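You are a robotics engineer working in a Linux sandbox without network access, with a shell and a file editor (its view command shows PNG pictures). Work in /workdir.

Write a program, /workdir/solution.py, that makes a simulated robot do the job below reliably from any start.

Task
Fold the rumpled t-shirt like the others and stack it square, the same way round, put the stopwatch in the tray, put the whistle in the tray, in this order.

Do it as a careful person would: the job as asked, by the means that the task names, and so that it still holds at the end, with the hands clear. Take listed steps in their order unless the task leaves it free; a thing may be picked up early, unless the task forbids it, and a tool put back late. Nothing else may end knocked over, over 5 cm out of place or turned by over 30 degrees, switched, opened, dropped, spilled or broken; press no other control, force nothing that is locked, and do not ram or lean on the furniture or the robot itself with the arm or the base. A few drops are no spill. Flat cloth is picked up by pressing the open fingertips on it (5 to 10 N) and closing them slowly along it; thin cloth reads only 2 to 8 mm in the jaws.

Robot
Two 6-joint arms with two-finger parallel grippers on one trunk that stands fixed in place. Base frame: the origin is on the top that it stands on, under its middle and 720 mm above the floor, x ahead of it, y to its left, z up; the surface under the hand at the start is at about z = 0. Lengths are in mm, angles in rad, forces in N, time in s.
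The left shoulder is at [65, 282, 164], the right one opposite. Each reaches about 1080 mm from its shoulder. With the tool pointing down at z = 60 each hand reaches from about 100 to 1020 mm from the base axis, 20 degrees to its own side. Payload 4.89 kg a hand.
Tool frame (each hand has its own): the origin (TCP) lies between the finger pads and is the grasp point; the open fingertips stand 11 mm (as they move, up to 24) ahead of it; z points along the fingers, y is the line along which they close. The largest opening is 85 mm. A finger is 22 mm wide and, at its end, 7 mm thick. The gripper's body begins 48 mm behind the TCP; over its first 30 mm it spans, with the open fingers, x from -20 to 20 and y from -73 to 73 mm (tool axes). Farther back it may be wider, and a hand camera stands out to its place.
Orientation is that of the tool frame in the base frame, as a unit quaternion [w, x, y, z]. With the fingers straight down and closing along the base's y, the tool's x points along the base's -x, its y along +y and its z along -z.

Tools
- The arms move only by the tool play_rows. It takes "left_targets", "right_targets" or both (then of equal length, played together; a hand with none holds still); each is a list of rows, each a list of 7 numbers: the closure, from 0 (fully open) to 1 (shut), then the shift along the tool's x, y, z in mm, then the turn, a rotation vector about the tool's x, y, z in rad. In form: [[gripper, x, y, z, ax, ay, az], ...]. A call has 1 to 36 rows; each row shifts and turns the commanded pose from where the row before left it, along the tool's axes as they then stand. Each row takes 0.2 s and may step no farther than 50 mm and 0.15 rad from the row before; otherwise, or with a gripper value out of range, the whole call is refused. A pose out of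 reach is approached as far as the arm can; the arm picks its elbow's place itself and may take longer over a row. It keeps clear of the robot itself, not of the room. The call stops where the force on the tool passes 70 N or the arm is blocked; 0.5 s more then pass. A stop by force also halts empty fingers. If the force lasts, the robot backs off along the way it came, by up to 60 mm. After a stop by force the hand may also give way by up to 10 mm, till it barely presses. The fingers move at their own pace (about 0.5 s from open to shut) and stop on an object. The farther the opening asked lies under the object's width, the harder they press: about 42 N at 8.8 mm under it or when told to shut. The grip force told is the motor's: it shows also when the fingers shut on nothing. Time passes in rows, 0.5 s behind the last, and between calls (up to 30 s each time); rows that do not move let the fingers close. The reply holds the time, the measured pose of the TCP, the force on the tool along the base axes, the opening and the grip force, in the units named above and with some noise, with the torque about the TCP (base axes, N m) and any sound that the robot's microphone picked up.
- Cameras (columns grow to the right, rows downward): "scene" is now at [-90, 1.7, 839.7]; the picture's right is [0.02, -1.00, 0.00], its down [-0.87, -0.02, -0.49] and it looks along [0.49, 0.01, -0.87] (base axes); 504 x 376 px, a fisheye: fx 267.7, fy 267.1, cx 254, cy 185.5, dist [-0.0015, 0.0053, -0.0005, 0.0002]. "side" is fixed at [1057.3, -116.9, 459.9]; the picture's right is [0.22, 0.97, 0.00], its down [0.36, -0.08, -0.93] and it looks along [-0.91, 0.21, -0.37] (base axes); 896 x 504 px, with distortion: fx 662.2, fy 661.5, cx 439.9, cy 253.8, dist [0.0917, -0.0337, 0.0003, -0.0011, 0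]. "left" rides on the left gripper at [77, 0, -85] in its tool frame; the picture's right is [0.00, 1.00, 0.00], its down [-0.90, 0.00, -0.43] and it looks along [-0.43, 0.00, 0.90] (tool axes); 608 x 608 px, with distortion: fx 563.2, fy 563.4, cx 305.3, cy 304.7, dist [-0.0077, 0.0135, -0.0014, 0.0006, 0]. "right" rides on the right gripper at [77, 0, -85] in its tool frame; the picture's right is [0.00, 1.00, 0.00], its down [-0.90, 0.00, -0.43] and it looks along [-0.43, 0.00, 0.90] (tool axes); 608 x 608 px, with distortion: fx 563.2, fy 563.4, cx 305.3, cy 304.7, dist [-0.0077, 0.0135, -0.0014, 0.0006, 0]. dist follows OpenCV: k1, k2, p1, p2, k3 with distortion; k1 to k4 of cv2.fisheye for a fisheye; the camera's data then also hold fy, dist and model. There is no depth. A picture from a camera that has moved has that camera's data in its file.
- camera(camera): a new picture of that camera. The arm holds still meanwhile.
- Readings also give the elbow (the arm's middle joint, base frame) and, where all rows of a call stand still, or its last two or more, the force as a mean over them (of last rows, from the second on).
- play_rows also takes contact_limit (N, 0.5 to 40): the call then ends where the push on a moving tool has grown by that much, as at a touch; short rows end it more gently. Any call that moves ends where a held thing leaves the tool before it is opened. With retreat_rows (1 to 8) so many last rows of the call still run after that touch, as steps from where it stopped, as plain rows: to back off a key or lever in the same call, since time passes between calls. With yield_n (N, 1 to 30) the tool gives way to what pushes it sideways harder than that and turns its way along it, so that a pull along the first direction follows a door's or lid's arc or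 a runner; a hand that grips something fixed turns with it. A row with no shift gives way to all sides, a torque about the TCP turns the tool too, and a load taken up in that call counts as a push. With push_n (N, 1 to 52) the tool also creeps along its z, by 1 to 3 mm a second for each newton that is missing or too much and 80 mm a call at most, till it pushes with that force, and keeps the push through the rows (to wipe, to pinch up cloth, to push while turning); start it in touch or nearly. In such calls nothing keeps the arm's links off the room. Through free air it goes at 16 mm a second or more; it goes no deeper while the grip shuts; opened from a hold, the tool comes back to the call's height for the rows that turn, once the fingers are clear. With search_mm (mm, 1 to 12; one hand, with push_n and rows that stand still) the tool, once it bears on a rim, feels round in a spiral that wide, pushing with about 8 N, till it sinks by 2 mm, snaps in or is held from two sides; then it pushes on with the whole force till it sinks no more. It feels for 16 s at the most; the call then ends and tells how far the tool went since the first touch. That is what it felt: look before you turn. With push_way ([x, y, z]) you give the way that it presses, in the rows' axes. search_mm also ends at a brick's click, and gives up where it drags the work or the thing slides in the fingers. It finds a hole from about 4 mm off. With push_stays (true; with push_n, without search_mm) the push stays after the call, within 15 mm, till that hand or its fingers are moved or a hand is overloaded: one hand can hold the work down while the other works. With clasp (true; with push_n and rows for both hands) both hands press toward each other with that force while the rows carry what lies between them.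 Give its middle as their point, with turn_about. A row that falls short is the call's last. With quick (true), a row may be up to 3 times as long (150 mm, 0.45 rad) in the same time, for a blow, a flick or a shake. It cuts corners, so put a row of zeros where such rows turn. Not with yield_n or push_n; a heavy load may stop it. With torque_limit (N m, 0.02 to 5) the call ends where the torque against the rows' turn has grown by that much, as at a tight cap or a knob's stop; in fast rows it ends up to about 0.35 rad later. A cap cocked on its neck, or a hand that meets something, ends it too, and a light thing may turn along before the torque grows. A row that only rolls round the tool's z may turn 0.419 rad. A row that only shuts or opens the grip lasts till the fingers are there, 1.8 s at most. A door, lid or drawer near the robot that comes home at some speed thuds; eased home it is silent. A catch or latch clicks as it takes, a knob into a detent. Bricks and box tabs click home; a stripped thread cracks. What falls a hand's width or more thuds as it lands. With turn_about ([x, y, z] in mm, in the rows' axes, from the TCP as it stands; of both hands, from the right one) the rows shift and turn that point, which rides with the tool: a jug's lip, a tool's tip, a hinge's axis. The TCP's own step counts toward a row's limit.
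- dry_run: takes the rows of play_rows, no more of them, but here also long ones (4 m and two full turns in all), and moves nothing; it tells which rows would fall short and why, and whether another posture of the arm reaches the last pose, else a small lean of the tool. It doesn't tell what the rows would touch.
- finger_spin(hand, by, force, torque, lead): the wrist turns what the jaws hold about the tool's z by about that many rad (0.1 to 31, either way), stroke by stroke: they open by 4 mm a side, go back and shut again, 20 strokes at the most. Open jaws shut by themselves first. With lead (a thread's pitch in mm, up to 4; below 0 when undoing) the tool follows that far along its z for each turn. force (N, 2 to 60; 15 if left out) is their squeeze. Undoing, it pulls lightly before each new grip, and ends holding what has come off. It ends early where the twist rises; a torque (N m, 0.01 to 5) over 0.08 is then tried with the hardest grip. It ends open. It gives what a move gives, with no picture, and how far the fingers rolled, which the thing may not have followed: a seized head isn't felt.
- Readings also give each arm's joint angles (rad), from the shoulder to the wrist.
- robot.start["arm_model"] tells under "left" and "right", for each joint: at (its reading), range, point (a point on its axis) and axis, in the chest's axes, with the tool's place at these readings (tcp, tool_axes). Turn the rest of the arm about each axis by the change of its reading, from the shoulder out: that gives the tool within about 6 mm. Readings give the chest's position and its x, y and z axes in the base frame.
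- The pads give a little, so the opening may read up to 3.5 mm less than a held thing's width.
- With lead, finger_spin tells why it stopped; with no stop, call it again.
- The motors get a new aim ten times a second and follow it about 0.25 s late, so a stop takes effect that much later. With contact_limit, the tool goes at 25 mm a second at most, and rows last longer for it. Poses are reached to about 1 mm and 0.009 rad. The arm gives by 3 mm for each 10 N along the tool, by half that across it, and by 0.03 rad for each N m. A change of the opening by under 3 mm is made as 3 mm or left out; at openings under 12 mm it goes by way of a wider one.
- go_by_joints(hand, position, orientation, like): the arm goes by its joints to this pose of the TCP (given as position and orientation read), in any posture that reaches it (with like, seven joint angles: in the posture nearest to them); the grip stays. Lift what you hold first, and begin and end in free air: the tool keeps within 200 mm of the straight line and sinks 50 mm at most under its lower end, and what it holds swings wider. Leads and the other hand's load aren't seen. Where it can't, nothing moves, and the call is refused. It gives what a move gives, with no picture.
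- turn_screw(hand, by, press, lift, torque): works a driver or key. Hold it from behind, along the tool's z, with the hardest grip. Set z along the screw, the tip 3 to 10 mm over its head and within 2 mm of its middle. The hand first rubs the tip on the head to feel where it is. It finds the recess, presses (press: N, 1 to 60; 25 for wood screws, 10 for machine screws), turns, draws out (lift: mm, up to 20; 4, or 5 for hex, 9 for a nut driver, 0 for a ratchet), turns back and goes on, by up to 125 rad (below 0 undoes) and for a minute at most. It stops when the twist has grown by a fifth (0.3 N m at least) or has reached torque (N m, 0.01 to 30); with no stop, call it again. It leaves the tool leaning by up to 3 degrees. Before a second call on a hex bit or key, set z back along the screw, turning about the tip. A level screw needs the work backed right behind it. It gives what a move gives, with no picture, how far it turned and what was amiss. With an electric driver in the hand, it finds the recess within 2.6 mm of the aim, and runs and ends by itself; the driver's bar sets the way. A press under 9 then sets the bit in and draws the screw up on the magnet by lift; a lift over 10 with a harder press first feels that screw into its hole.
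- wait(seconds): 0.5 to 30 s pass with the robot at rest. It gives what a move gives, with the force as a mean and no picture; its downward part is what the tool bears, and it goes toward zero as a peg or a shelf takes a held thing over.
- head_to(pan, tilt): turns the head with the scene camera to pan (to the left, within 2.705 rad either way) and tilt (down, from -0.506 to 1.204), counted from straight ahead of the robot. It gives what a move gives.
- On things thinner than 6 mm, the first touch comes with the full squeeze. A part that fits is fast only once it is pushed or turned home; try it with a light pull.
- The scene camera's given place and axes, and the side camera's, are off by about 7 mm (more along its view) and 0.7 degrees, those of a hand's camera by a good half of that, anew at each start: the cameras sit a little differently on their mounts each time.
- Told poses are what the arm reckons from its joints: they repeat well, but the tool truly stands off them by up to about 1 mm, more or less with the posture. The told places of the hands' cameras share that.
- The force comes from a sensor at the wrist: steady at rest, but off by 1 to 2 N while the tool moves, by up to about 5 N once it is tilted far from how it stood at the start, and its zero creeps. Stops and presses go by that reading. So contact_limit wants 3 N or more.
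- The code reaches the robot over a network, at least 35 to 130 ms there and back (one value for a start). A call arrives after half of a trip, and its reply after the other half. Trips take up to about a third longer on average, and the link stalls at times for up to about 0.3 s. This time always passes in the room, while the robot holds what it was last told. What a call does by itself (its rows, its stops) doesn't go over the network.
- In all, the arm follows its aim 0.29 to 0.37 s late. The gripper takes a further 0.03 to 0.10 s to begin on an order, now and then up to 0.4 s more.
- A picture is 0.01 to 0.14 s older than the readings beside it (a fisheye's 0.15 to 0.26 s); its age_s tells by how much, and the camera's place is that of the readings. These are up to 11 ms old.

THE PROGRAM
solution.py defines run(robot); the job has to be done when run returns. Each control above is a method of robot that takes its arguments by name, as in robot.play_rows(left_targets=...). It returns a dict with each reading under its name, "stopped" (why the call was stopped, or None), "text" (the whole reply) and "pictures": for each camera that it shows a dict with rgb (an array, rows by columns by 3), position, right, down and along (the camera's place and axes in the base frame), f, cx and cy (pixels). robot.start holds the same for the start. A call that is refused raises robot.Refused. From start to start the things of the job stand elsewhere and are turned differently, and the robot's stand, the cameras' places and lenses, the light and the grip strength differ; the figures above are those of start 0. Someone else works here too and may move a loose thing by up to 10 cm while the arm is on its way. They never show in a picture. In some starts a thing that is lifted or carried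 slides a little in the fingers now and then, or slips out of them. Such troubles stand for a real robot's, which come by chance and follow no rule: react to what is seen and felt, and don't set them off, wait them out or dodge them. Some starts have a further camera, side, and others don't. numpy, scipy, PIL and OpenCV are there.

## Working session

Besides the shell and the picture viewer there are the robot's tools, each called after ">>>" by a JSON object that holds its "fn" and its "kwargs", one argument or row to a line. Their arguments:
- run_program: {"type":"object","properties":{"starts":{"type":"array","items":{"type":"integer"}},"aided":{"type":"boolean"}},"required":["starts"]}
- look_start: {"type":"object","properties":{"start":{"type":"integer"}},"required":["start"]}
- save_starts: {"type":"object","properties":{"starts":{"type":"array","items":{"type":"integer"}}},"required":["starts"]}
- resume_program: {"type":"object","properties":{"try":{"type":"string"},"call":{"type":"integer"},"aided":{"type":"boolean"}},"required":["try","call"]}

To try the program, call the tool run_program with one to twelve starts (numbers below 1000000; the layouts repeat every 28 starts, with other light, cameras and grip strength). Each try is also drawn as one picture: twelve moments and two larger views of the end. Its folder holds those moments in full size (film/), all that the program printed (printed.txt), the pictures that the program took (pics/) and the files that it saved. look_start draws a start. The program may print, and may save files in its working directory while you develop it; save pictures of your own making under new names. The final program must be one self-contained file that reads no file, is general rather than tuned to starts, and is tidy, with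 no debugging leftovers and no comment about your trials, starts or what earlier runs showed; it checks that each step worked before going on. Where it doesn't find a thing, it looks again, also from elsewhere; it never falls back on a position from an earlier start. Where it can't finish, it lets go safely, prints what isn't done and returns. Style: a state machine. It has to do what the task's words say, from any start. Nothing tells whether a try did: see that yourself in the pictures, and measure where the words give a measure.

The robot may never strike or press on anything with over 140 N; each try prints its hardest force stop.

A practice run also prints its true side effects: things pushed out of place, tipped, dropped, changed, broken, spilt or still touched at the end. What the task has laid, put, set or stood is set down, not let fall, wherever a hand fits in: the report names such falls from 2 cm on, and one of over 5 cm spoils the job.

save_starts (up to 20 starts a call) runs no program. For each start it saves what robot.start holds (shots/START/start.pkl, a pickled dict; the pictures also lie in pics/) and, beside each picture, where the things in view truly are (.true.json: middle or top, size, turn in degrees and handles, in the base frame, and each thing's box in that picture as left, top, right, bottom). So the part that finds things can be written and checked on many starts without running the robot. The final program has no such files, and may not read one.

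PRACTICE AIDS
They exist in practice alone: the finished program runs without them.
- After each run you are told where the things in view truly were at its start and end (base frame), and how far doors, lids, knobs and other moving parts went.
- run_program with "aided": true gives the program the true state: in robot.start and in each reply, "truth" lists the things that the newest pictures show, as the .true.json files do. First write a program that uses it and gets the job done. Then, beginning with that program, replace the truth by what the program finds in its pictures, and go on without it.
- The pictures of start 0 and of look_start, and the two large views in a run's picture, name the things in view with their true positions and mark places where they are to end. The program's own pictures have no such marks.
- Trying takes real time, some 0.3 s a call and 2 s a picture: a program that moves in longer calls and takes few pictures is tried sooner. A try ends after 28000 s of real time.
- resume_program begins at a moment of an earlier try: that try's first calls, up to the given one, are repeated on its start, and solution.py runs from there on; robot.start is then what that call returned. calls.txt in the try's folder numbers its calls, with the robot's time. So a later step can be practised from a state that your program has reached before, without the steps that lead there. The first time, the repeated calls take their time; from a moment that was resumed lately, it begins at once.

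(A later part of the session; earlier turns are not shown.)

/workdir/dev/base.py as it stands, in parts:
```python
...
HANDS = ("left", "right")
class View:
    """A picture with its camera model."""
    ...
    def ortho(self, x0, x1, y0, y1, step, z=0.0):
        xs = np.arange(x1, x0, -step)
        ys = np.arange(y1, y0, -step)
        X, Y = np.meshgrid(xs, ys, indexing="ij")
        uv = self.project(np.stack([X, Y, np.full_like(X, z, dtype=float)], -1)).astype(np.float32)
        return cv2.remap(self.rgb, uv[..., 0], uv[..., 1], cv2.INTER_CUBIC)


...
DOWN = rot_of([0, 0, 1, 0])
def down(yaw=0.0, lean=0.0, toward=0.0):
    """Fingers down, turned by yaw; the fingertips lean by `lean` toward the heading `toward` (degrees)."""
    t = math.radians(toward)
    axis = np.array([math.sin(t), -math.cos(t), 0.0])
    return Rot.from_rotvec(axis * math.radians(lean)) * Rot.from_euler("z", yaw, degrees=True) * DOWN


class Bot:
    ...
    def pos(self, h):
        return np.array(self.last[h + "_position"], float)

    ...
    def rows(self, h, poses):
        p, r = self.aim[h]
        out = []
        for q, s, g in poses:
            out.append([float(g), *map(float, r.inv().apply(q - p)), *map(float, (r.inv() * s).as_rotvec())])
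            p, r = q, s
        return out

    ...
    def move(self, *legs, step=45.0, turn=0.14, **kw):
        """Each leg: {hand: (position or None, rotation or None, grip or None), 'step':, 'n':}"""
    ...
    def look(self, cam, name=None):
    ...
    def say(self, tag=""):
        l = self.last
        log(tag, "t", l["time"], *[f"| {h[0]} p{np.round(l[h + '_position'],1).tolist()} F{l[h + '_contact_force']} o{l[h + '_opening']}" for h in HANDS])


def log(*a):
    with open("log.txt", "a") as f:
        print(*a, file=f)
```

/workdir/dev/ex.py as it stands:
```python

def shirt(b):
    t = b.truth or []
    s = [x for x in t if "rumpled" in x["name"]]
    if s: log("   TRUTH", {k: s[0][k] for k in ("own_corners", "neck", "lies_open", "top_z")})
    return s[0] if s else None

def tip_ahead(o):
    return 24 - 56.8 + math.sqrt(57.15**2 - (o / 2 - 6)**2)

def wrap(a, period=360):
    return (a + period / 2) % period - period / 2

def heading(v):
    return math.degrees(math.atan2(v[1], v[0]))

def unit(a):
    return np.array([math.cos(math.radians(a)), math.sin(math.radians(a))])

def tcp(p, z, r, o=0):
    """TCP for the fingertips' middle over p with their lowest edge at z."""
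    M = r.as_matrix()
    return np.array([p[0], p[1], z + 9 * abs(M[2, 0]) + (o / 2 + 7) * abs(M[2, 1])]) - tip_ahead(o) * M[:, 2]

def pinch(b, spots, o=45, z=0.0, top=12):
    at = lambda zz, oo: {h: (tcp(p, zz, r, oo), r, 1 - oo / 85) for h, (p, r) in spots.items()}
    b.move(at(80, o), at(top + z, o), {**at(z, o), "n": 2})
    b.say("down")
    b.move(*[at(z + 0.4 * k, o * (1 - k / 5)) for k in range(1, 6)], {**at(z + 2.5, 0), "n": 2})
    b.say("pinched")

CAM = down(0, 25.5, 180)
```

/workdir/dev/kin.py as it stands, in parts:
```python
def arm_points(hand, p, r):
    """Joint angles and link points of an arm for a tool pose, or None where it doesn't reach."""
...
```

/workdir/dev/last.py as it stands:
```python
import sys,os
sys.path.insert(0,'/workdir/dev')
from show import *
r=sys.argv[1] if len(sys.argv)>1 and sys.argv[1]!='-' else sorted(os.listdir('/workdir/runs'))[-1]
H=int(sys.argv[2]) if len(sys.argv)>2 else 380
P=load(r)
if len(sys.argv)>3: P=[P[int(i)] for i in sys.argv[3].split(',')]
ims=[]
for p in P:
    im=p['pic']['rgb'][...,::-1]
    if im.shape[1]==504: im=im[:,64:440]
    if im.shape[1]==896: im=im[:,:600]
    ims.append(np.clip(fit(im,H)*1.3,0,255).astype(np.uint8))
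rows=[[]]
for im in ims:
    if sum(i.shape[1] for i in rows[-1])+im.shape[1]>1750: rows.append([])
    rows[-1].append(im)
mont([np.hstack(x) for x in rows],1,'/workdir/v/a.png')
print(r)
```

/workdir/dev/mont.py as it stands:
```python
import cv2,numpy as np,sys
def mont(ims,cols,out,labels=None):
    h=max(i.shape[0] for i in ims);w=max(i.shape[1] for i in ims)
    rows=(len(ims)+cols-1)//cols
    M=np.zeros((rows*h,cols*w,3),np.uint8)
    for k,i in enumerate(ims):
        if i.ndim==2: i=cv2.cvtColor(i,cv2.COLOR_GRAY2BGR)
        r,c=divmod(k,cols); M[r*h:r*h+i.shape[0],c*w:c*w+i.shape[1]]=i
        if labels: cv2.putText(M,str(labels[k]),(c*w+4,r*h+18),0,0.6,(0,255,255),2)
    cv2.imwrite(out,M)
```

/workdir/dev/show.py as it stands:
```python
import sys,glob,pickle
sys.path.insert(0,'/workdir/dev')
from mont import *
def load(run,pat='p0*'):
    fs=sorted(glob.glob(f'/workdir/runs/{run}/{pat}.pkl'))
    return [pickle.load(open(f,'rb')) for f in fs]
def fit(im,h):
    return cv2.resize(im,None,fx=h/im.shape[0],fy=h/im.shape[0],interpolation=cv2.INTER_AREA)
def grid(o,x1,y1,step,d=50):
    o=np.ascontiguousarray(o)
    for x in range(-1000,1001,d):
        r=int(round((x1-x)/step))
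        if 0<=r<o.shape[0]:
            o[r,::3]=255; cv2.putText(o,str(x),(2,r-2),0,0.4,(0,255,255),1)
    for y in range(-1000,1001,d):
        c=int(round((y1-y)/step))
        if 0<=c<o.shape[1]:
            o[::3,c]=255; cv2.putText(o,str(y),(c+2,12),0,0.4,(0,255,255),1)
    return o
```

View /workdir/v/a.png

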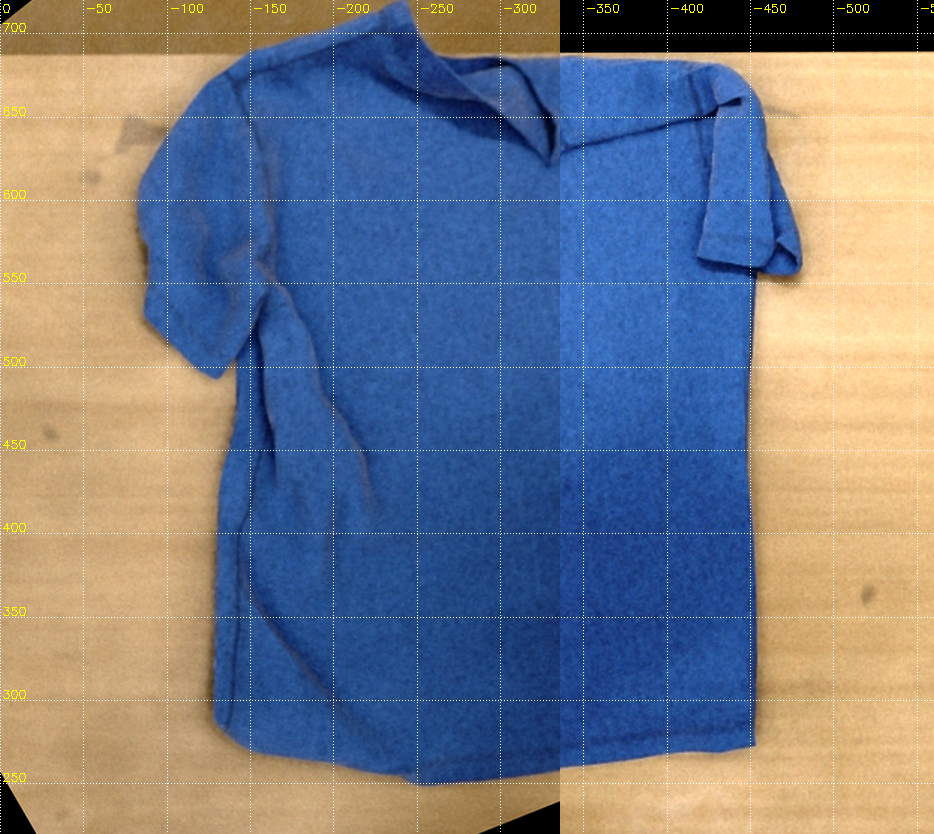

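```bash
cd /workdir; cat > dev/e4.py <<'E'

def run(robot):
    b = Bot(robot)
    rng = np.random.default_rng(int(abs(b.pos("right")[0]) * 10))
    b.move({"left": ([480, 250, 350], down(0)), "right": ([520, -350, 350], down(0))})
    out = []
    t0 = time.time()
    while len(out) < 150 and time.time() - t0 < 150:
        P = {}
        for h in HANDS:
            while True:
                p = np.array([rng.uniform(80, 700), rng.uniform(-600, 200), rng.choice([30, 30, 120, 300, 500])])
                r = down(rng.uniform(-100, 100) + (-40 if h == "left" else 10), rng.choice([0, 0, 15, 30, 45]), rng.uniform(0, 360))
                if arm_points(h, p, r) is not None: break
            P[h] = (p, r)
        if len(out) % 3 == 0:
            P["left"] = b.aim["left"]
        elif not 120 < np.linalg.norm(P["left"][0] - P["right"][0]) < 420:
            continue
        try:
            res = robot.dry_run(**{h + "_targets": b.rows(h, [(np.array([*P[h][0][:2], 350]), P[h][1], 1), (*P[h], 1)]) for h in HANDS})
        except robot.Refused as e:
            res = {"text": "REFUSED " + str(e)}
        out.append(({h: (P[h][0], P[h][1].as_quat()) for h in HANDS}, {k: v for k, v in res.items() if k != "pictures"}))
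    pickle.dump(out, open("dry.pk", "wb"))
E
cat dev/base.py dev/kin.py dev/ex.py dev/e4.py > solution.py
```

```text
(no output)
```

>>> {"fn": "run_program", "kwargs": {
  "starts": [0,1,4,5,6,9],
  "aided": true
}}

```text
start 0: the program ran to its end; ended at 21 s after 151 calls; force stops 0; side effects: none; picture: runs/006_start0/film.png
truly, at the start (base frame, mm): rumpled team t-shirt middle [376.0, -319.0, 26.0], its own corners (two of the hem, then the upper outer ends) [[434.0, -306.0, 6.0], [400.0, -348.0, 2.0], [372.0, -285.0, 1.0], [353.0, -464.0, 7.0]], the middle of its top edge [330.0, -350.0, 2.0], 21% lying open; stopwatch middle [206.0, 53.0, 10.0], turned 140.0 degrees; match tray top [214.0, 258.0, 4.0], turned -89.0 degrees; whistle middle [421.0, 385.0, 9.0], turned -13.0 degrees; folded team t-shirt middle [493.0, 163.0, 31.0], turned 107.0 degrees; folded team t-shirt middle [484.0, 150.0, 10.0], turned 104.0 degrees; tray middle [214.0, 258.0, 15.0], turned -89.0 degrees
truly, at the end (base frame, mm): rumpled team t-shirt middle [376.0, -319.0, 26.0], its own corners (two of the hem, then the upper outer ends) [[434.0, -306.0, 6.0], [400.0, -348.0, 2.0], [372.0, -285.0, 1.0], [353.0, -464.0, 7.0]], the middle of its top edge [330.0, -350.0, 2.0], 21% lying open; stopwatch middle [206.0, 53.0, 10.0], turned 140.0 degrees; match tray top [214.0, 258.0, 4.0], turned -89.0 degrees; whistle middle [421.0, 385.0, 9.0], turned -13.0 degrees; folded team t-shirt middle [493.0, 163.0, 31.0], turned 107.0 degrees; folded team t-shirt middle [484.0, 150.0, 10.0], turned 104.0 degrees; tray middle [214.0, 258.0, 15.0], turned -89.0 degrees

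start 1: the program ran to its end; ended at 22 s after 151 calls; force stops 0; side effects: none; picture: runs/006_start1/film.png
truly, at the start (base frame, mm): rumpled team t-shirt middle [348.0, -226.0, 26.0], its own corners (two of the hem, then the upper outer ends) [[407.0, -215.0, 6.0], [371.0, -255.0, 2.0], [345.0, -191.0, 1.0], [319.0, -369.0, 7.0]], the middle of its top edge [301.0, -255.0, 2.0], 20% lying open; stopwatch middle [106.0, -36.0, 10.0], turned -33.0 degrees; match tray top [220.0, 288.0, 4.0], turned 127.0 degrees; whistle middle [433.0, 413.0, 9.0], turned 94.0 degrees; folded team t-shirt middle [493.0, 157.0, 31.0], turned 91.0 degrees; folded team t-shirt middle [484.0, 152.0, 10.0], turned 89.0 degrees
truly, at the end (base frame, mm): rumpled team t-shirt middle [348.0, -226.0, 26.0], its own corners (two of the hem, then the upper outer ends) [[407.0, -215.0, 6.0], [371.0, -255.0, 2.0], [345.0, -191.0, 1.0], [319.0, -369.0, 7.0]], the middle of its top edge [301.0, -255.0, 2.0], 20% lying open; stopwatch middle [106.0, -36.0, 10.0], turned -33.0 degrees; match tray top [220.0, 288.0, 4.0], turned 127.0 degrees; whistle middle [433.0, 413.0, 9.0], turned 94.0 degrees; folded team t-shirt middle [493.0, 157.0, 31.0], turned 91.0 degrees; folded team t-shirt middle [484.0, 152.0, 10.0], turned 89.0 degrees; tray middle [220.0, 288.0, 15.0], turned 127.0 degrees

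start 4: the program ran to its end; ended at 11 s after 151 calls; force stops 0; side effects: none; picture: runs/006_start4/film.png
truly, at the start (base frame, mm): rumpled team t-shirt middle [399.0, -212.0, 26.0], its own corners (two of the hem, then the upper outer ends) [[441.0, -169.0, 6.0], [435.0, -222.0, 2.0], [377.0, -185.0, 1.0], [458.0, -345.0, 7.0]], the middle of its top edge [378.0, -263.0, 2.0], 20% lying open; stopwatch middle [76.0, -72.0, 10.0], turned -165.0 degrees; match tray top [197.0, 176.0, 4.0], turned -1.0 degrees; whistle middle [231.0, 317.0, 9.0], turned 79.0 degrees; folded team t-shirt middle [475.0, 177.0, 31.0], turned 106.0 degrees; folded team t-shirt middle [465.0, 164.0, 10.0], turned 104.0 degrees; tray middle [197.0, 176.0, 15.0], turned -1.0 degrees
truly, at the end (base frame, mm): rumpled team t-shirt middle [399.0, -212.0, 26.0], its own corners (two of the hem, then the upper outer ends) [[441.0, -169.0, 6.0], [435.0, -222.0, 2.0], [377.0, -185.0, 1.0], [458.0, -345.0, 7.0]], the middle of its top edge [378.0, -263.0, 2.0], 20% lying open; stopwatch middle [76.0, -72.0, 10.0], turned -165.0 degrees; match tray top [197.0, 176.0, 4.0], turned -1.0 degrees; whistle middle [231.0, 317.0, 9.0], turned 79.0 degrees; folded team t-shirt middle [475.0, 177.0, 31.0], turned 106.0 degrees; folded team t-shirt middle [465.0, 164.0, 10.0], turned 104.0 degrees

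start 5: the program ran to its end; ended at 19 s after 151 calls; force stops 0; side effects: none; picture: runs/006_start5/film.png
truly, at the start (base frame, mm): rumpled team t-shirt middle [355.0, -300.0, 26.0], its own corners (two of the hem, then the upper outer ends) [[404.0, -267.0, 6.0], [388.0, -318.0, 2.0], [338.0, -269.0, 1.0], [385.0, -443.0, 7.0]], the middle of its top edge [323.0, -346.0, 2.0], 20% lying open; stopwatch middle [248.0, 47.0, 10.0], turned 105.0 degrees; match tray top [208.0, 265.0, 4.0], turned 180.0 degrees; whistle middle [189.0, 383.0, 9.0], turned 165.0 degrees; folded team t-shirt middle [527.0, 107.0, 31.0], turned 88.0 degrees; folded team t-shirt middle [518.0, 106.0, 10.0], turned 85.0 degrees
truly, at the end (base frame, mm): rumpled team t-shirt middle [355.0, -300.0, 26.0], its own corners (two of the hem, then the upper outer ends) [[404.0, -267.0, 6.0], [388.0, -318.0, 2.0], [338.0, -269.0, 1.0], [385.0, -443.0, 7.0]], the middle of its top edge [323.0, -346.0, 2.0], 20% lying open; stopwatch middle [248.0, 47.0, 10.0], turned 105.0 degrees; match tray top [208.0, 265.0, 4.0], turned 180.0 degrees; whistle middle [189.0, 383.0, 9.0], turned 165.0 degrees; folded team t-shirt middle [527.0, 107.0, 31.0], turned 88.0 degrees; folded team t-shirt middle [518.0, 106.0, 10.0], turned 85.0 degrees; tray middle [208.0, 265.0, 15.0], turned 180.0 degrees

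start 6: the program ran to its end; ended at 10 s after 151 calls; force stops 0; side effects: none; picture: runs/006_start6/film.png
truly, at the start (base frame, mm): rumpled team t-shirt middle [350.0, -267.0, 26.0], its own corners (two of the hem, then the upper outer ends) [[396.0, -229.0, 6.0], [384.0, -281.0, 2.0], [331.0, -238.0, 1.0], [393.0, -406.0, 7.0]], the middle of its top edge [323.0, -315.0, 2.0], 21% lying open; stopwatch middle [161.0, 57.0, 10.0], turned -1.0 degrees; match tray top [204.0, 227.0, 4.0], turned 25.0 degrees; whistle middle [344.0, 396.0, 9.0], turned 75.0 degrees; folded team t-shirt middle [480.0, 126.0, 31.0], turned 112.0 degrees; folded team t-shirt middle [472.0, 115.0, 10.0], turned 109.0 degrees
truly, at the end (base frame, mm): rumpled team t-shirt middle [350.0, -267.0, 26.0], its own corners (two of the hem, then the upper outer ends) [[396.0, -229.0, 6.0], [384.0, -281.0, 2.0], [331.0, -238.0, 1.0], [393.0, -406.0, 7.0]], the middle of its top edge [323.0, -315.0, 2.0], 21% lying open; stopwatch middle [161.0, 57.0, 10.0], turned -1.0 degrees; match tray top [204.0, 227.0, 4.0], turned 25.0 degrees; whistle middle [344.0, 396.0, 9.0], turned 75.0 degrees; folded team t-shirt middle [480.0, 126.0, 31.0], turned 112.0 degrees; folded team t-shirt middle [472.0, 115.0, 10.0], turned 109.0 degrees; tray middle [204.0, 227.0, 15.0], turned 25.0 degrees

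start 9: the program ran to its end; ended at 21 s after 151 calls; force stops 0; side effects: none; picture: runs/006_start9/film.png
truly, at the start (base frame, mm): rumpled team t-shirt middle [301.0, -282.0, 26.0], its own corners (two of the hem, then the upper outer ends) [[353.0, -252.0, 6.0], [333.0, -302.0, 2.0], [288.0, -250.0, 1.0], [321.0, -426.0, 7.0]], the middle of its top edge [266.0, -325.0, 2.0], 21% lying open; stopwatch middle [194.0, 0.0, 10.0], turned 68.0 degrees; match tray top [202.0, 258.0, 4.0], turned -33.0 degrees; whistle middle [346.0, 315.0, 9.0], turned -71.0 degrees; folded team t-shirt middle [495.0, 110.0, 31.0], turned 77.0 degrees; folded team t-shirt middle [485.0, 112.0, 10.0], turned 74.0 degrees; tray middle [202.0, 258.0, 15.0], turned -33.0 degrees
truly, at the end (base frame, mm): rumpled team t-shirt middle [301.0, -282.0, 26.0], its own corners (two of the hem, then the upper outer ends) [[353.0, -252.0, 6.0], [333.0, -302.0, 2.0], [288.0, -250.0, 1.0], [321.0, -426.0, 7.0]], the middle of its top edge [266.0, -325.0, 2.0], 21% lying open; stopwatch middle [194.0, 0.0, 10.0], turned 68.0 degrees; match tray top [202.0, 258.0, 4.0], turned -33.0 degrees; whistle middle [346.0, 315.0, 9.0], turned -71.0 degrees; folded team t-shirt middle [495.0, 110.0, 31.0], turned 77.0 degrees; folded team t-shirt middle [485.0, 112.0, 10.0], turned 74.0 degrees; tray middle [202.0, 258.0, 15.0], turned -33.0 degrees
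```

```bash
cd /workdir; ls -l --time-style=full-iso runs/006*/solution.py runs/006*/dry.pk | awk '{print $7,$9}' | cut -c1-8,19-; python3 -c "
import pickle,glob,re,collections
D=sum([pickle.load(open(f,'rb')) for f in glob.glob('runs/006*/dry.pk')],[])
print(len(D)); print(D[0][1])
C=collections.Counter(re.sub(r'-?[\d.]+','#',d[1]['text']) for d in D)
for k,v in C.most_common(8): print(v,k[:420])
print(len(C))
"
```

```text
09:06:09 runs/006_start0/dry.pk
09:05:28 runs/006_start0/solution.py
09:06:09 runs/006_start1/dry.pk
09:05:27 runs/006_start1/solution.py
09:06:05 runs/006_start4/dry.pk
09:05:28 runs/006_start4/solution.py
09:06:10 runs/006_start5/dry.pk
09:05:29 runs/006_start5/solution.py
09:06:01 runs/006_start6/dry.pk
09:05:26 runs/006_start6/solution.py
09:06:10 runs/006_start9/dry.pk
09:05:29 runs/006_start9/solution.py
900
{'stopped': None, 'text': 'every row is in reach', 'every row is in reach': '', 'truth': [{'name': 'rumpled team t-shirt', 'centre': [355.0, -300.0, 26.0], 'corners': [[470.0, -243.0, 5.0], [321.0, -171.0, 30.0], [249.0, -357.0, 3.0], [397.0, -444.0, 8.0]], 'top_z': 80.0, 'own_corners': [[404.0, -267.0, 6.0], [388.0, -318.0, 2.0], [338.0, -269.0, 1.0], [385.0, -443.0, 7.0]], 'lies_open': 0.2, 'neck': [323.0, -346.0, 2.0]}, {'name': 'stopwatch', 'centre': [248.0, 47.0, 10.0], 'size': [46.0, 64.0, 20.0], 'yaw': 105.0, 'tilt': 0, 'foot_top_z': [0.0, 20.0]}, {'name': 'match tray', 'top': [208.0, 265.0, 4.0], 'size': [154.0, 109.0], 'yaw': 180.0}, {'name': 'whistle', 'centre': [189.0, 383.0, 9.0], 'size': [45.0, 22.0, 18.0], 'yaw': 165.0, 'tilt': 0, 'foot_top_z': [0.0, 18.0]}, {'name': 'folded team t-shirt', 'centre': [527.0, 107.0, 31.0], 'size': [215.0, 244.0, 21.0], 'yaw': 88.0, 'tilt': 0, 'foot_top_z': [21.0, 41.0]}, {'name': 'folded team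 t-shirt', 'centre': [518.0, 106.0, 10.0], 'size': [215.0, 244.0, 21.0], 'yaw': 85.0, 'tilt': 0, 'foot_top_z': [-2.0, 22.0]}, {'name': 'tray', 'centre': [208.0, 265.0, 15.0], 'size': [160.0, 115.0, 30.0], 'yaw': 180.0, 'tilt': 0, 'foot_top_z': [0.0, 30.0]}]}
502 every row is in reach
109 left hand would fall short: row # (row #: the arm would meet the other arm; short by # mm and # rad; another posture of the arm reaches the last pose)
right hand would fall short: row # (row #: the arm would meet the other arm; short by # mm and # rad; another posture of the arm reaches the last pose)
37 right hand would fall short: row # (row #: the arm would meet the robot's body; short by # mm and # rad; no clear posture reaches the last pose from here; it does with the tool turned by [#, #, #] rad about the base axes)
36 left hand would fall short: row #, # (row #: the arm would meet the other arm; short by # mm and # rad; another posture of the arm reaches the last pose)
right hand would fall short: row # (row #: the arm would meet the other arm; short by # mm and # rad; another posture of the arm reaches the last pose)
23 left hand would fall short: row #, # (row #: joint # at its end (# is at the shoulder); short by # mm and # rad; another posture of the arm reaches the last pose)
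19 left hand would fall short: row # (row #: the arm would meet the other arm; short by # mm and # rad; no clear posture reaches the last pose from here; it does with the tool turned by [#, #, #] rad about the base axes)
right hand would fall short: row # (row #: the arm would meet the other arm; short by # mm and # rad; another posture of the arm reaches the last pose)
16 left hand would fall short: row # (row #: the arm would meet the other arm; short by # mm and # rad; no clear posture reaches the last pose from here)
right hand would fall short: row # (row #: the arm would meet the other arm; short by # mm and # rad; another posture of the arm reaches the last pose)
14 right hand would fall short: row # (row #: the arm would meet the other arm; short by # mm and # rad; another posture of the arm reaches the last pose)
53
```

```bash
cd /workdir; cat >> dev/kin.py <<'E'


LINKS = np.array([[0, 1], [1, 2], [2, 3], [3, 4], [4, 5], [5, 6], [6, 7], [8, 8], [9, 0]])
RADII = np.array([65.0, 55, 62, 45, 48, 48, 48, 25, 70])
POLE = np.array([[[0.0, 0, 0], [-90, 0, 840]], [[0, 0, 40], [70, 0, 90]]])
LIMITS = np.array([[-2.96, 2.96], [-1.65, 1.95], [-1, 1], [0.03, 2.86], [-1.15, 4.76], [0.25, 2.9], [-3.05, 3.05]])


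def gaps(a, b):
    """Distances between each segment of a and each of b."""
    t = np.linspace(0, 1, 9)[:, None, None]
    p = (a[:, 0] + t * (a[:, 1] - a[:, 0]))[:, :, None]
    d = b[:, 1] - b[:, 0]
    s = np.clip(((p - b[:, 0]) * d).sum(-1) / ((d * d).sum(-1) + 1e-9), 0, 1)
    return np.linalg.norm(p - b[:, 0] - s[..., None] * d, axis=-1).min(0)


def segments(pts):
    return np.vstack([pts, [pts[0][0], pts[0][1], 0]])[LINKS]
E
cat dev/base.py dev/kin.py dev/ex.py > dev/lib.py; cat > dev/t.py <<'E'
import pickle,glob,re,collections,sys
sys.path.insert(0,'dev')
from lib import *
D=sum([pickle.load(open(f,'rb')) for f in glob.glob('runs/006*/dry.pk')],[])
home={"left": np.array([480, 250, 350.]), "right": np.array([520, -350, 350.])}
R=[]
for P,res in D:
    t=res['text']
    other=body=own=1e9; bad=False;pair=None
    for s in list(np.linspace(.1,1,10))+list(np.linspace(1.2,2,5)):
        S={}
        for h in HANDS:
            p,q=P[h]; r=Rot.from_quat(q); m=np.array([*p[:2],350])
            if s<=1: pp=home[h]+(m-home[h])*s; rr=DOWN*Rot.from_rotvec((DOWN.inv()*r).as_rotvec()*s)
            else: pp=m+(p-m)*(s-1); rr=r
            a=arm_points(h,pp,rr)
            if a is None or (a[0]<LIMITS[:,0]).any() or (a[0]>LIMITS[:,1]).any(): bad=True;break
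            S[h]=segments(a[1])
            body=min(body,(gaps(S[h],POLE)-RADII[:,None]).min()-30)
            own=min(own,(gaps(S[h][4:8],S[h][[0,1,8]])-RADII[4:8,None]-RADII[[0,1,8]]).min())
        if bad: break
        g=gaps(S['left'],S['right'])-RADII[:,None]-RADII
        if g.min()<other: other=g.min();pair=np.unravel_index(g.argmin(),g.shape)
    kind='ok' if t.startswith('every') else '|'.join(sorted(set(re.findall(r'\(row \d+: ([^;]*);',t))))
    R.append((kind,bad,other,body,own,pair))
print(collections.Counter((re.sub(r'\d','#',r[0])[:70],r[1]) for r in R).most_common(14))
R=[r for r in R if not r[1]]
for name,i in (('other',2),('pole',3),('own',4)):
    print(name)
    for lo in range(-40,70,10):
        x=[r for r in R if lo<=r[i]<lo+10 and all(r[j]>35 for j in (2,3,4) if j!=i)]
        print(' ',lo,sum(r[0]=='ok' for r in x),len(x),end=';')
    print()
print([(r[0][-20:],np.round(r[2:5]).tolist(),tuple(map(int,r[5]))) for r in R if min(r[2:5])>25 and r[0]!='ok'])
E
python3 dev/t.py
```

```text
[(('ok', False), 498), (('the arm would meet the other arm', False), 232), (('the arm would meet the other arm', True), 55), (('joint # at its end (# is at the shoulder)', True), 41), (("the arm would meet the robot's body", False), 37), (("the arm would meet the robot's body", True), 15), (('joint # at its end (# is at the shoulder)|the arm would meet the other', True), 7), (('joint # at its end (# is at the shoulder)|the arm would meet the robot', True), 4), (('ok', True), 4), (('joint # at its end (# is at the shoulder)', False), 2), (("the arm can't take that pose from this posture", True), 2), (('the arm is stretched|the arm would meet the other arm', True), 1), (("the arm would meet the other arm|the arm would meet the robot's body", True), 1), (("the arm would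 meet the other arm|the arm would meet the robot's body", False), 1)]
other
  -40 2 13;  -30 1 13;  -20 1 11;  -10 5 19;  0 7 12;  10 9 11;  20 15 22;  30 16 17;  40 21 22;  50 10 10;  60 18 18;
pole
  -40 0 0;  -30 2 2;  -20 1 1;  -10 1 1;  0 1 2;  10 9 9;  20 5 5;  30 5 5;  40 4 4;  50 8 8;  60 14 14;
own
  -40 0 0;  -30 0 1;  -20 0 2;  -10 0 1;  0 0 5;  10 2 4;  20 2 7;  30 5 8;  40 6 7;  50 7 7;  60 9 9;
[("eet the robot's body", [435.0, 180.0, 30.0], (0, 0)), ('d meet the other arm', [32.0, 27.0, 188.0], (6, 0)), ('d meet the other arm', [26.0, 186.0, 203.0], (6, 5)), ("eet the robot's body", [303.0, 37.0, 26.0], (1, 2)), ("eet the robot's body", [309.0, 64.0, 28.0], (0, 7)), ('d meet the other arm', [37.0, 131.0, 112.0], (6, 1)), ('d meet the other arm', [29.0, 94.0, 286.0], (5, 2)), ("eet the robot's body", [76.0, 72.0, 48.0], (6, 0)), ('d meet the other arm', [28.0, 194.0, 287.0], (4, 5)), ('d meet the other arm', [30.0, 170.0, 270.0], (5, 2)), ('d meet the other arm', [26.0, 76.0, 273.0], (5, 2)), ("eet the robot's body", [412.0, 169.0, 32.0], (0, 7)), ('d meet the other arm', [43.0, 100.0, 235.0], (5, 2)), ("eet the robot's body", [121.0, 109.0, 38.0], (6, 0))]
```

```bash
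cd /workdir; cat >> dev/kin.py <<'E'


def room(poses):
    """How many mm the arms have to spare (reach, joints, each other) at these tool poses."""
    spare, links = 200.0, []
    for hand, pose in poses.items():
        arm = arm_points(hand, pose[0], pose[1])
        if arm is None:
            return -200.0
        q, s = arm[0], segments(arm[1])
        spare = min(spare, 400 * min((q - LIMITS[:, 0]).min(), (LIMITS[:, 1] - q).min()) - 20, 200 * (q[3] - 0.25),
                    (gaps(s, POLE) - RADII[:, None]).min() - 40,
                    (gaps(s[4:8], s[[0, 1, 8]]) - RADII[4:8, None] - RADII[[0, 1, 8]]).min() - 45)
        links.append(s)
    if len(links) == 2:
        spare = min(spare, (gaps(*links) - RADII[:, None] - RADII).min() - 42)
    return spare
E
cat dev/base.py dev/kin.py dev/ex.py > dev/lib.py; python3 -c "
import sys;sys.path.insert(0,'dev')
from lib import *
def t(pl,rl,pr,rr): print(round(room({'left':(tcp(pl,0,rl),rl),'right':(tcp(pr,0,rr),rr)})),round(room({'left':(tcp(pl,0,rl),rl)})),round(room({'right':(tcp(pr,0,rr),rr)})))
t((295,-138),down(0),(600,-92),down(0))
t((295,-215),down(0,25,90),(600,-262),down(0,25,90))
t((295,-215),down(0),(600,-262),down(0))
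t((600,-455),down(-70,36,-70),(295,-440),down(0,15,180))
t((600,-455),down(-70,36,-70),(295,-440),down(0,25,180))
t((600,-320),down(-70,20,-70),(295,-340),down(0,25,180))
t((295,-440),down(0),(600,-465),down(0))
t((295,-440),down(-90,20,-90),(600,-465),down(-90,20,90))
t((295,-340),down(-90,10,-90),(600,-320),down(-90,30,90))
t((670,-205),down(-90,20,-90),(670,-365),down(-90))
t((270,-205),down(-90,20,-90),(270,-365),down(-90,20,180))
"; tail -3 runs/005_start0/calls.txt
```

```text
73 110 186
-26 47 189
41 83 186
43 67 43
54 67 69
49 137 66
-35 21 196
-35 41 200
-12 56 195
3 162 188
8 105 51
45 79.5 s camera
46 79.7 s camera
47 79.8 s camera
```

```bash
cd /workdir; cat >> dev/ex.py <<'E'

def fold(b, spots, ends, n=10, zend=12, o=30):
    legs = []
    for k in range(1, n + 1):
        t = k / n
        leg = {}
        for h in spots:
            (p, r), (q, s) = spots[h], ends[h]
            p, q = np.array(p, float), np.array(q, float)
            rad = np.linalg.norm(q - p) / 2
            rr = r * Rot.from_rotvec((r.inv() * s).as_rotvec() * t)
            leg[h] = (tcp(p + (q - p) * (1 - math.cos(math.pi * t)) / 2, 3 + 0.8 * rad * math.sin(math.pi * t) + zend * t, rr), rr)
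        legs.append(leg)
    b.move(*legs)
    b.say("folded"); b.look("left"); b.look("right")
    b.move({**{h: (None, None, 1 - o / 85) for h in spots}, "n": 2}, {h: (b.aim[h][0] + [0, 0, 90],) for h in spots})
E
cat > dev/e5.py <<'E'

def run(robot):
    b = Bot(robot)
    s = {"left": ((295, -138), down(0)), "right": ((600, -94), down(0))}
    b.move({"left": ([330, -100, 300], down(0)), "right": ([600, -300, 300], down(0))})
    pinch(b, s, o=36)
    b.look("left"); b.look("right")
    fold(b, s, {"left": ((295, -212), down(0)), "right": ((600, -255), down(0, 20, 90))})
    b.move({"left": ([400, 50, 300], down(-30)), "right": ([480, -320, 400], CAM, 0)})
    b.look("right")
    s = {"left": ((600, -452), down(-70, 36, -70)), "right": ((297, -444), down(0, 25, 180))}
    b.move({"left": ([550, -100, 200], s["left"][1]), "right": ([330, -444, 200], s["right"][1])})
    pinch(b, s, o=36)
    b.look("left"); b.look("right")
    fold(b, s, {"left": ((605, -335), down(-70, 20, -70)), "right": ((297, -348), down(0, 25, 180))})
    b.move({"left": ([500, 50, 300], down(-30)), "right": ([350, -400, 300], CAM, 0)}, {"right": ([480, -300, 400], CAM, 0)})
    b.look("right"); b.look("side"); shirt(b)
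E
cat dev/base.py dev/kin.py dev/ex.py dev/e5.py > solution.py
```

```text
(no output)
```

>>> {"fn": "resume_program", "kwargs": {
  "try": "005_start0",
  "call": 47,
  "aided": true
}}

```text
start 0: the program ran to its end; ended at 119 s after 23 calls; force stops 0; side effects: none; picture: runs/007_start0/film.png
truly, at the start (base frame, mm): rumpled team t-shirt middle [376.0, -319.0, 26.0], its own corners (two of the hem, then the upper outer ends) [[434.0, -306.0, 6.0], [400.0, -348.0, 2.0], [372.0, -285.0, 1.0], [353.0, -464.0, 7.0]], the middle of its top edge [330.0, -350.0, 2.0], 21% lying open; stopwatch middle [206.0, 53.0, 10.0], turned 140.0 degrees; match tray top [214.0, 258.0, 4.0], turned -89.0 degrees; whistle middle [421.0, 385.0, 9.0], turned -13.0 degrees; folded team t-shirt middle [493.0, 163.0, 31.0], turned 107.0 degrees; folded team t-shirt middle [484.0, 150.0, 10.0], turned 104.0 degrees; tray middle [214.0, 258.0, 15.0], turned -89.0 degrees
truly, at the end (base frame, mm): rumpled team t-shirt middle [500.0, -288.0, 8.0], its own corners (two of the hem, then the upper outer ends) [[280.0, -336.0, 9.0], [298.0, -203.0, 23.0], [566.0, -254.0, 19.0], [578.0, -337.0, 20.0]], the middle of its top edge [694.0, -273.0, 19.0], 54% lying open; stopwatch middle [206.0, 53.0, 10.0], turned 140.0 degrees; match tray top [214.0, 258.0, 4.0], turned -89.0 degrees; whistle middle [421.0, 385.0, 9.0], turned -13.0 degrees; folded team t-shirt middle [493.0, 163.0, 31.0], turned 107.0 degrees; folded team t-shirt middle [484.0, 150.0, 10.0], turned 104.0 degrees
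```

```bash
cd /workdir; python3 dev/last.py - 340; cat runs/$(ls runs | tail -1)/log.txt
```

```text
007_start0
down t 85.2 | l p[295.6, -138.2, 26.1] F[-0.9, -0.2, 8.9] o36.5 | r p[599.1, -92.5, 25.6] F[0.5, -0.1, 4.7] o35.8
pinched t 88.2 | l p[295.6, -137.6, 27.8] F[0.7, -2.1, 5.3] o3.2 | r p[599.1, -93.8, 27.2] F[0.6, -0.9, 1.1] o3.2
folded t 91.3 | l p[295.1, -211.5, 39.3] F[-0.1, -0.3, 0.7] o3.2 | r p[599.6, -262.7, 40.2] F[1.2, 0.2, 1.1] o3.2
down t 102.0 | l p[594.9, -439.5, 29.8] F[-2.4, -1.3, 9.9] o36.5 | r p[307.3, -443.7, 27.0] F[-2.1, 1.8, 9.9] o36.8
pinched t 104.8 | l p[595.6, -438.8, 30.8] F[-1.4, -1.0, 6.1] o2.9 | r p[307.7, -443.4, 28.3] F[1.1, 0.5, 3.0] o2.9
folded t 107.9 | l p[602.1, -326.5, 40.9] F[-0.3, -0.4, 0.4] o2.6 | r p[307.1, -347.5, 41.1] F[0.1, 1.6, -0.5] o2.9
   TRUTH {'own_corners': [[280.0, -336.0, 9.0], [298.0, -203.0, 23.0], [566.0, -254.0, 19.0], [578.0, -337.0, 20.0]], 'neck': [694.0, -273.0, 19.0], 'lies_open': 0.54, 'top_z': 38.0}
```

View /workdir/v/a.png

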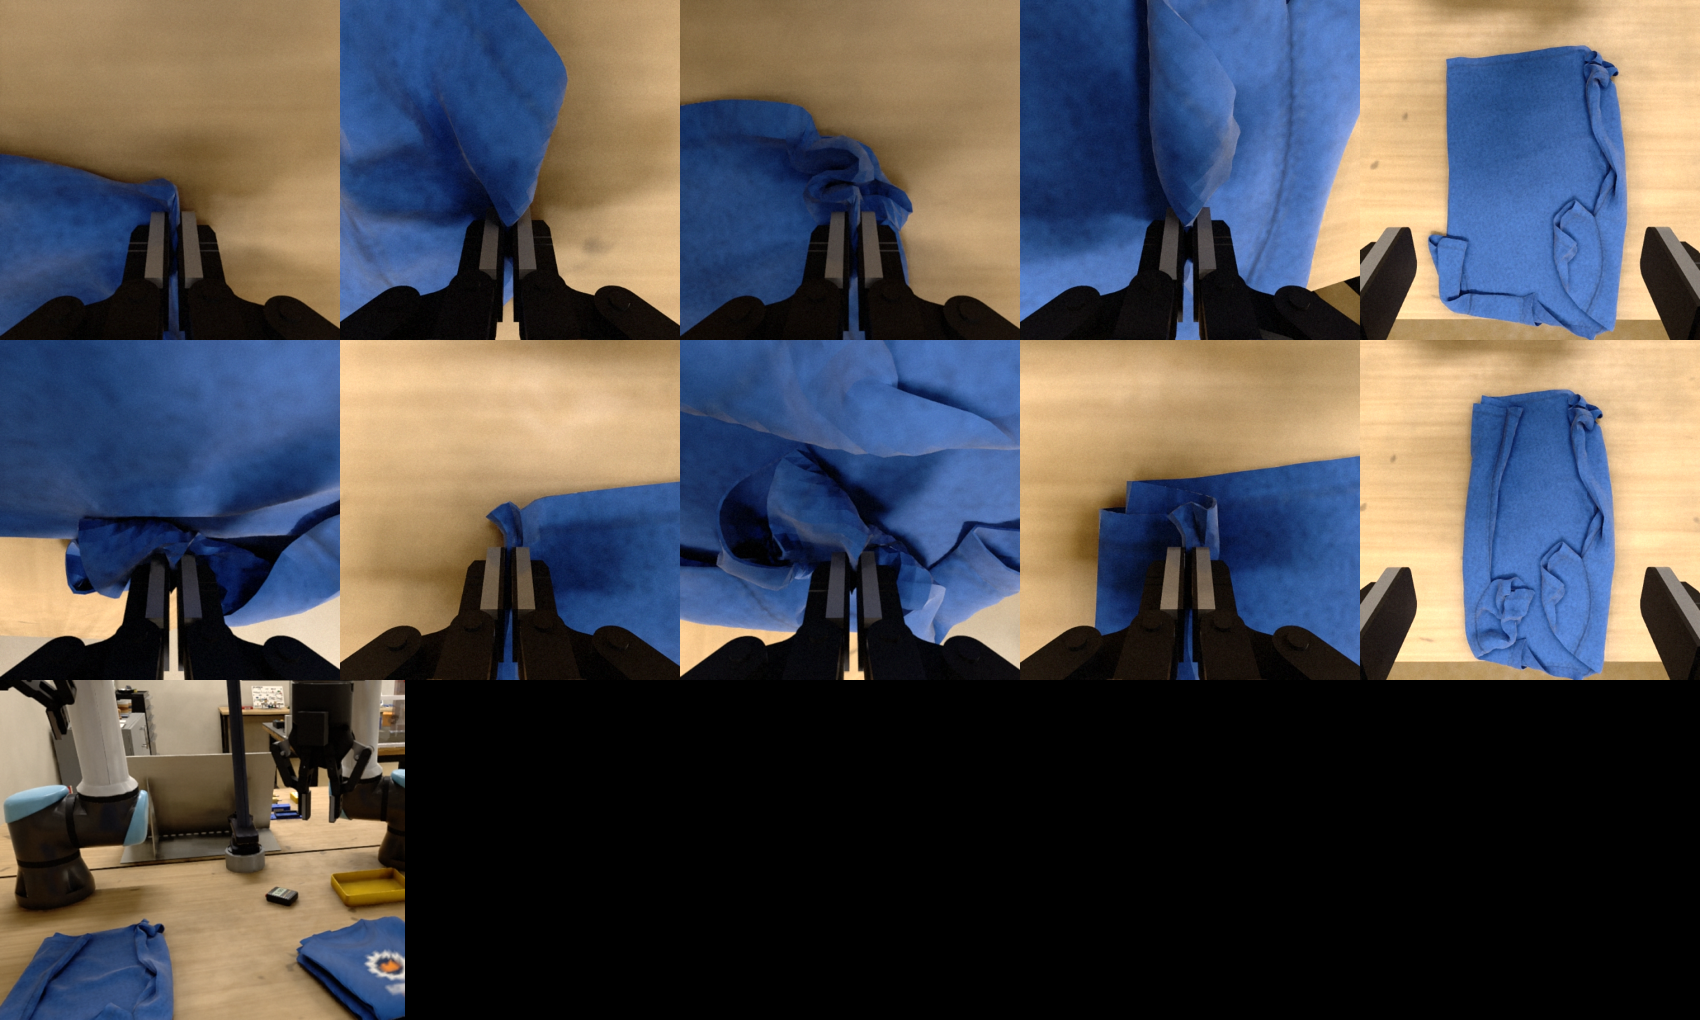

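```bash
cd /workdir; python3 -c "
import sys;sys.path.insert(0,'dev')
from show import *
from base import *
P=load('007_start0')
a=View(P[9]['pic']).ortho(230,740,-440,-130,0.7,10)
P=load('003_start0')
b=View(P[1]['pic']).ortho(330,660,0,330,0.5,38)
mont([grid(np.clip(a[...,::-1]*1.6,0,255).astype(np.uint8),740,-130,0.7),grid(np.clip(b[...,::-1]*1.6,0,255).astype(np.uint8),660,330,0.5)],2,'v/a.png')
"; tail -1 runs/007_start0/calls.txt
```

```text
70 119.0 s camera
```

View /workdir/v/a.png

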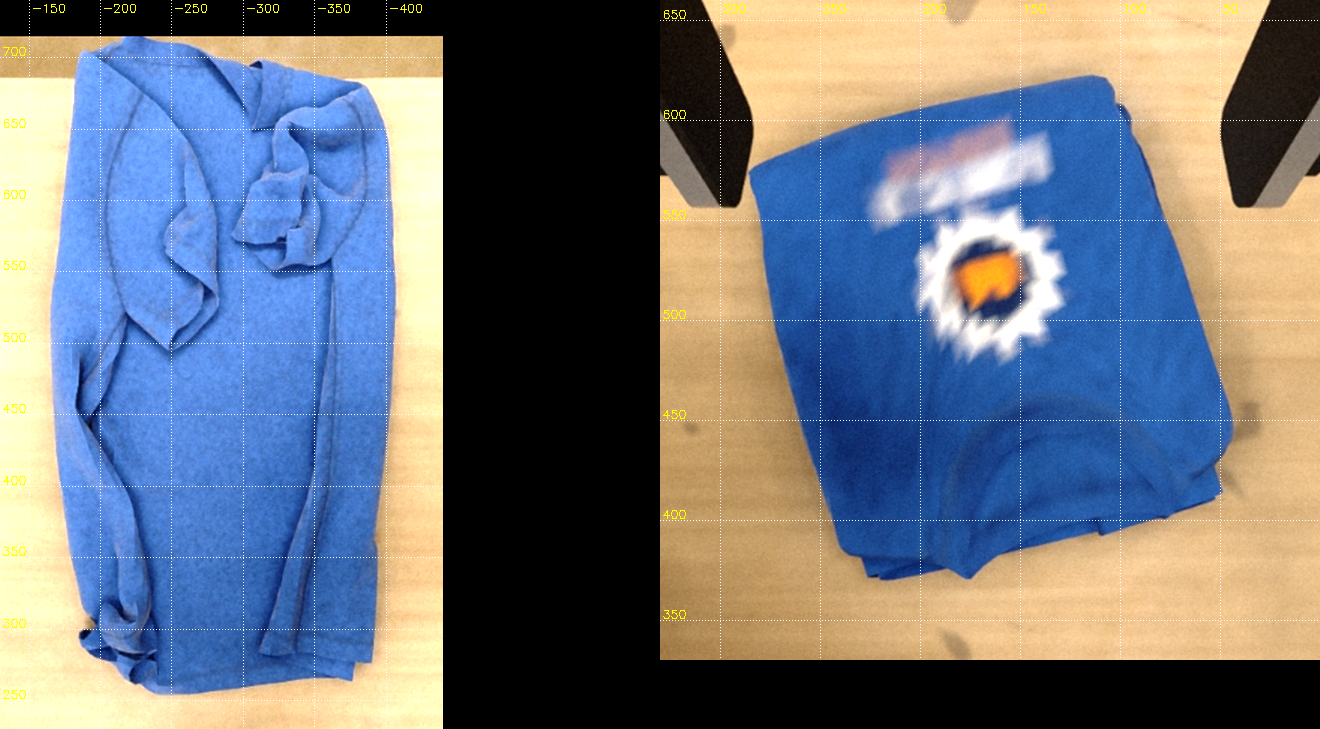

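```bash
cd /workdir; cat > dev/e6.py <<'E'

def run(robot):
    b = Bot(robot)
    def both(c, z, a, g=None, half=80, ll=10, lr=10):
        c = np.array(c, float); l = unit(a + 90)
        rl, rr = down(a - 90, ll, a - 90), down(a + 90, lr, a + 90)
        return {"left": (tcp(c + half * l, z, rl), rl, g), "right": (tcp(c - half * l, z, rr), rr, g)}
    s = {"left": ((666, -205), down(-90, 20, -90)), "right": ((666, -365), down(90, 10, 90))}
    b.move({"right": ([600, -400, 250], s["right"][1])})
    pinch(b, s, o=40, z=1, top=25)
    b.look("left"); b.look("right")
    b.move(both((600, -280), 150, 0, ll=20), both((400, -230), 400, 5, ll=15), both((380, -170), 480, 8))
    b.look("side"); shirt(b)
    C, a = np.array([493., 163]), unit(17)
    at = lambda s, z, g=None: both(C + s * a, 41 + z, 17, g)
    b.move({**at(-130, 440), "step": 30}, {"left": (), "n": 3})
    b.last = robot.head_to(pan=0.2, tilt=0.95)
    b.look("side"); b.look("scene"); t = shirt(b)
    L = 481 - min(t["own_corners"][0][2], t["own_corners"][1][2]) + 15
    log("L", L)
    b.move({**at(-130, L), "step": 20}, {**at(-90, L - 25), "step": 15}, {**at(118, L - 225), "step": 25})
    b.look("side"); shirt(b)
    R = L - 236
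    b.move({**at(118 - R * 0.55, R * 0.65), "step": 25}, {**at(118 - R, 20), "step": 25})
    b.look("side"); shirt(b); b.say("laid")
    b.move({**at(118 - R, 20, 0.6), "n": 2}, at(118 - R - 20, 120), {"left": ([526, 163, 290], CAM, 0), "right": ([450, -150, 200], down(90, 10, 90), 0)})
    b.look("left"); b.look("right"); b.look("side"); shirt(b)
    log(b.truth)
E
cat dev/base.py dev/kin.py dev/ex.py dev/e6.py > solution.py
```

```text
(no output)
```

>>> {"fn": "resume_program", "kwargs": {
  "try": "007_start0",
  "call": 70,
  "aided": true
}}

```text
start 0: the program ran to its end; ended at 150 s after 19 calls; force stops 0; side effects: none; picture: runs/008_start0/film.png
truly, at the start (base frame, mm): rumpled team t-shirt middle [376.0, -319.0, 26.0], its own corners (two of the hem, then the upper outer ends) [[434.0, -306.0, 6.0], [400.0, -348.0, 2.0], [372.0, -285.0, 1.0], [353.0, -464.0, 7.0]], the middle of its top edge [330.0, -350.0, 2.0], 21% lying open; stopwatch middle [206.0, 53.0, 10.0], turned 140.0 degrees; match tray top [214.0, 258.0, 4.0], turned -89.0 degrees; whistle middle [421.0, 385.0, 9.0], turned -13.0 degrees; folded team t-shirt middle [493.0, 163.0, 31.0], turned 107.0 degrees; folded team t-shirt middle [484.0, 150.0, 10.0], turned 104.0 degrees; tray middle [214.0, 258.0, 15.0], turned -89.0 degrees
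truly, at the end (base frame, mm): rumpled team t-shirt middle [479.0, 162.0, 49.0], its own corners (two of the hem, then the upper outer ends) [[409.0, 16.0, 4.0], [361.0, 282.0, 2.0], [468.0, 188.0, 49.0], [453.0, 117.0, 48.0]], the middle of its top edge [424.0, 165.0, 76.0], 34% lying open; stopwatch middle [206.0, 53.0, 10.0], turned 140.0 degrees; match tray top [214.0, 258.0, 4.0], turned -89.0 degrees; whistle middle [421.0, 385.0, 9.0], turned -13.0 degrees; folded team t-shirt middle [493.0, 163.0, 31.0], turned 107.0 degrees; folded team t-shirt middle [484.0, 150.0, 10.0], turned 104.0 degrees; tray middle [214.0, 258.0, 15.0], turned -89.0 degrees
```

```bash
cd /workdir; python3 dev/last.py - 360 2,3,4,5,6,7,8,9; cut -c1-420 runs/$(ls runs | tail -1)/log.txt
```

```text
008_start0
down t 125.4 | l p[666.8, -197.6, 28.3] F[-0.9, -0.3, 4.0] o40.6 | r p[667.0, -368.7, 29.1] F[-0.1, 1.1, 10.8] o40.6
pinched t 128.0 | l p[666.6, -197.0, 30.4] F[-0.6, -1.0, 2.6] o4.5 | r p[667.1, -369.8, 32.0] F[-0.6, 0.1, 8.5] o5.8
   TRUTH {'own_corners': [[348.0, -289.0, 78.0], [309.0, -38.0, 81.0], [332.0, -137.0, 384.0], [330.0, -221.0, 405.0]], 'neck': [378.0, -156.0, 498.0], 'lies_open': 0.1, 'top_z': 509.0}
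   TRUTH {'own_corners': [[349.0, 18.0, 77.0], [286.0, 254.0, 80.0], [317.0, 150.0, 384.0], [329.0, 67.0, 403.0]], 'neck': [363.0, 139.0, 497.0], 'lies_open': 0.1, 'top_z': 510.0}
L 419.0
   TRUTH {'own_corners': [[410.0, 15.0, 4.0], [360.0, 282.0, 2.0], [552.0, 223.0, 139.0], [566.0, 139.0, 157.0]], 'neck': [600.0, 211.0, 252.0], 'lies_open': 0.39, 'top_z': 264.0}
   TRUTH {'own_corners': [[409.0, 16.0, 4.0], [361.0, 282.0, 2.0], [468.0, 188.0, 49.0], [453.0, 117.0, 46.0]], 'neck': [425.0, 156.0, 84.0], 'lies_open': 0.34, 'top_z': 98.0}
laid t 145.5 | l p[405.7, 224.3, 87.0] F[0.3, -1.0, 0.9] o3.8 | r p[455.5, 62.9, 86.5] F[1.6, 0.3, 2.6] o5.8
   TRUTH {'own_corners': [[409.0, 16.0, 4.0], [361.0, 282.0, 2.0], [468.0, 188.0, 49.0], [453.0, 117.0, 48.0]], 'neck': [424.0, 165.0, 76.0], 'lies_open': 0.34, 'top_z': 94.0}
[{'name': 'rumpled team t-shirt', 'centre': [479.0, 162.0, 49.0], 'corners': [[609.0, 68.0, 50.0], [518.0, 321.0, 43.0], [357.0, 282.0, 12.0], [410.0, -5.0, 2.0]], 'top_z': 94.0, 'own_corners': [[409.0, 16.0, 4.0], [361.0, 282.0, 2.0], [468.0, 188.0, 49.0], [453.0, 117.0, 48.0]], 'lies_open': 0.34, 'neck': [424.0, 165.0, 76.0]}, {'name': 'stopwatch', 'centre': [206.0, 53.0, 10.0], 'size': [46.0, 64.0, 20.0], 'yaw': 1
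```

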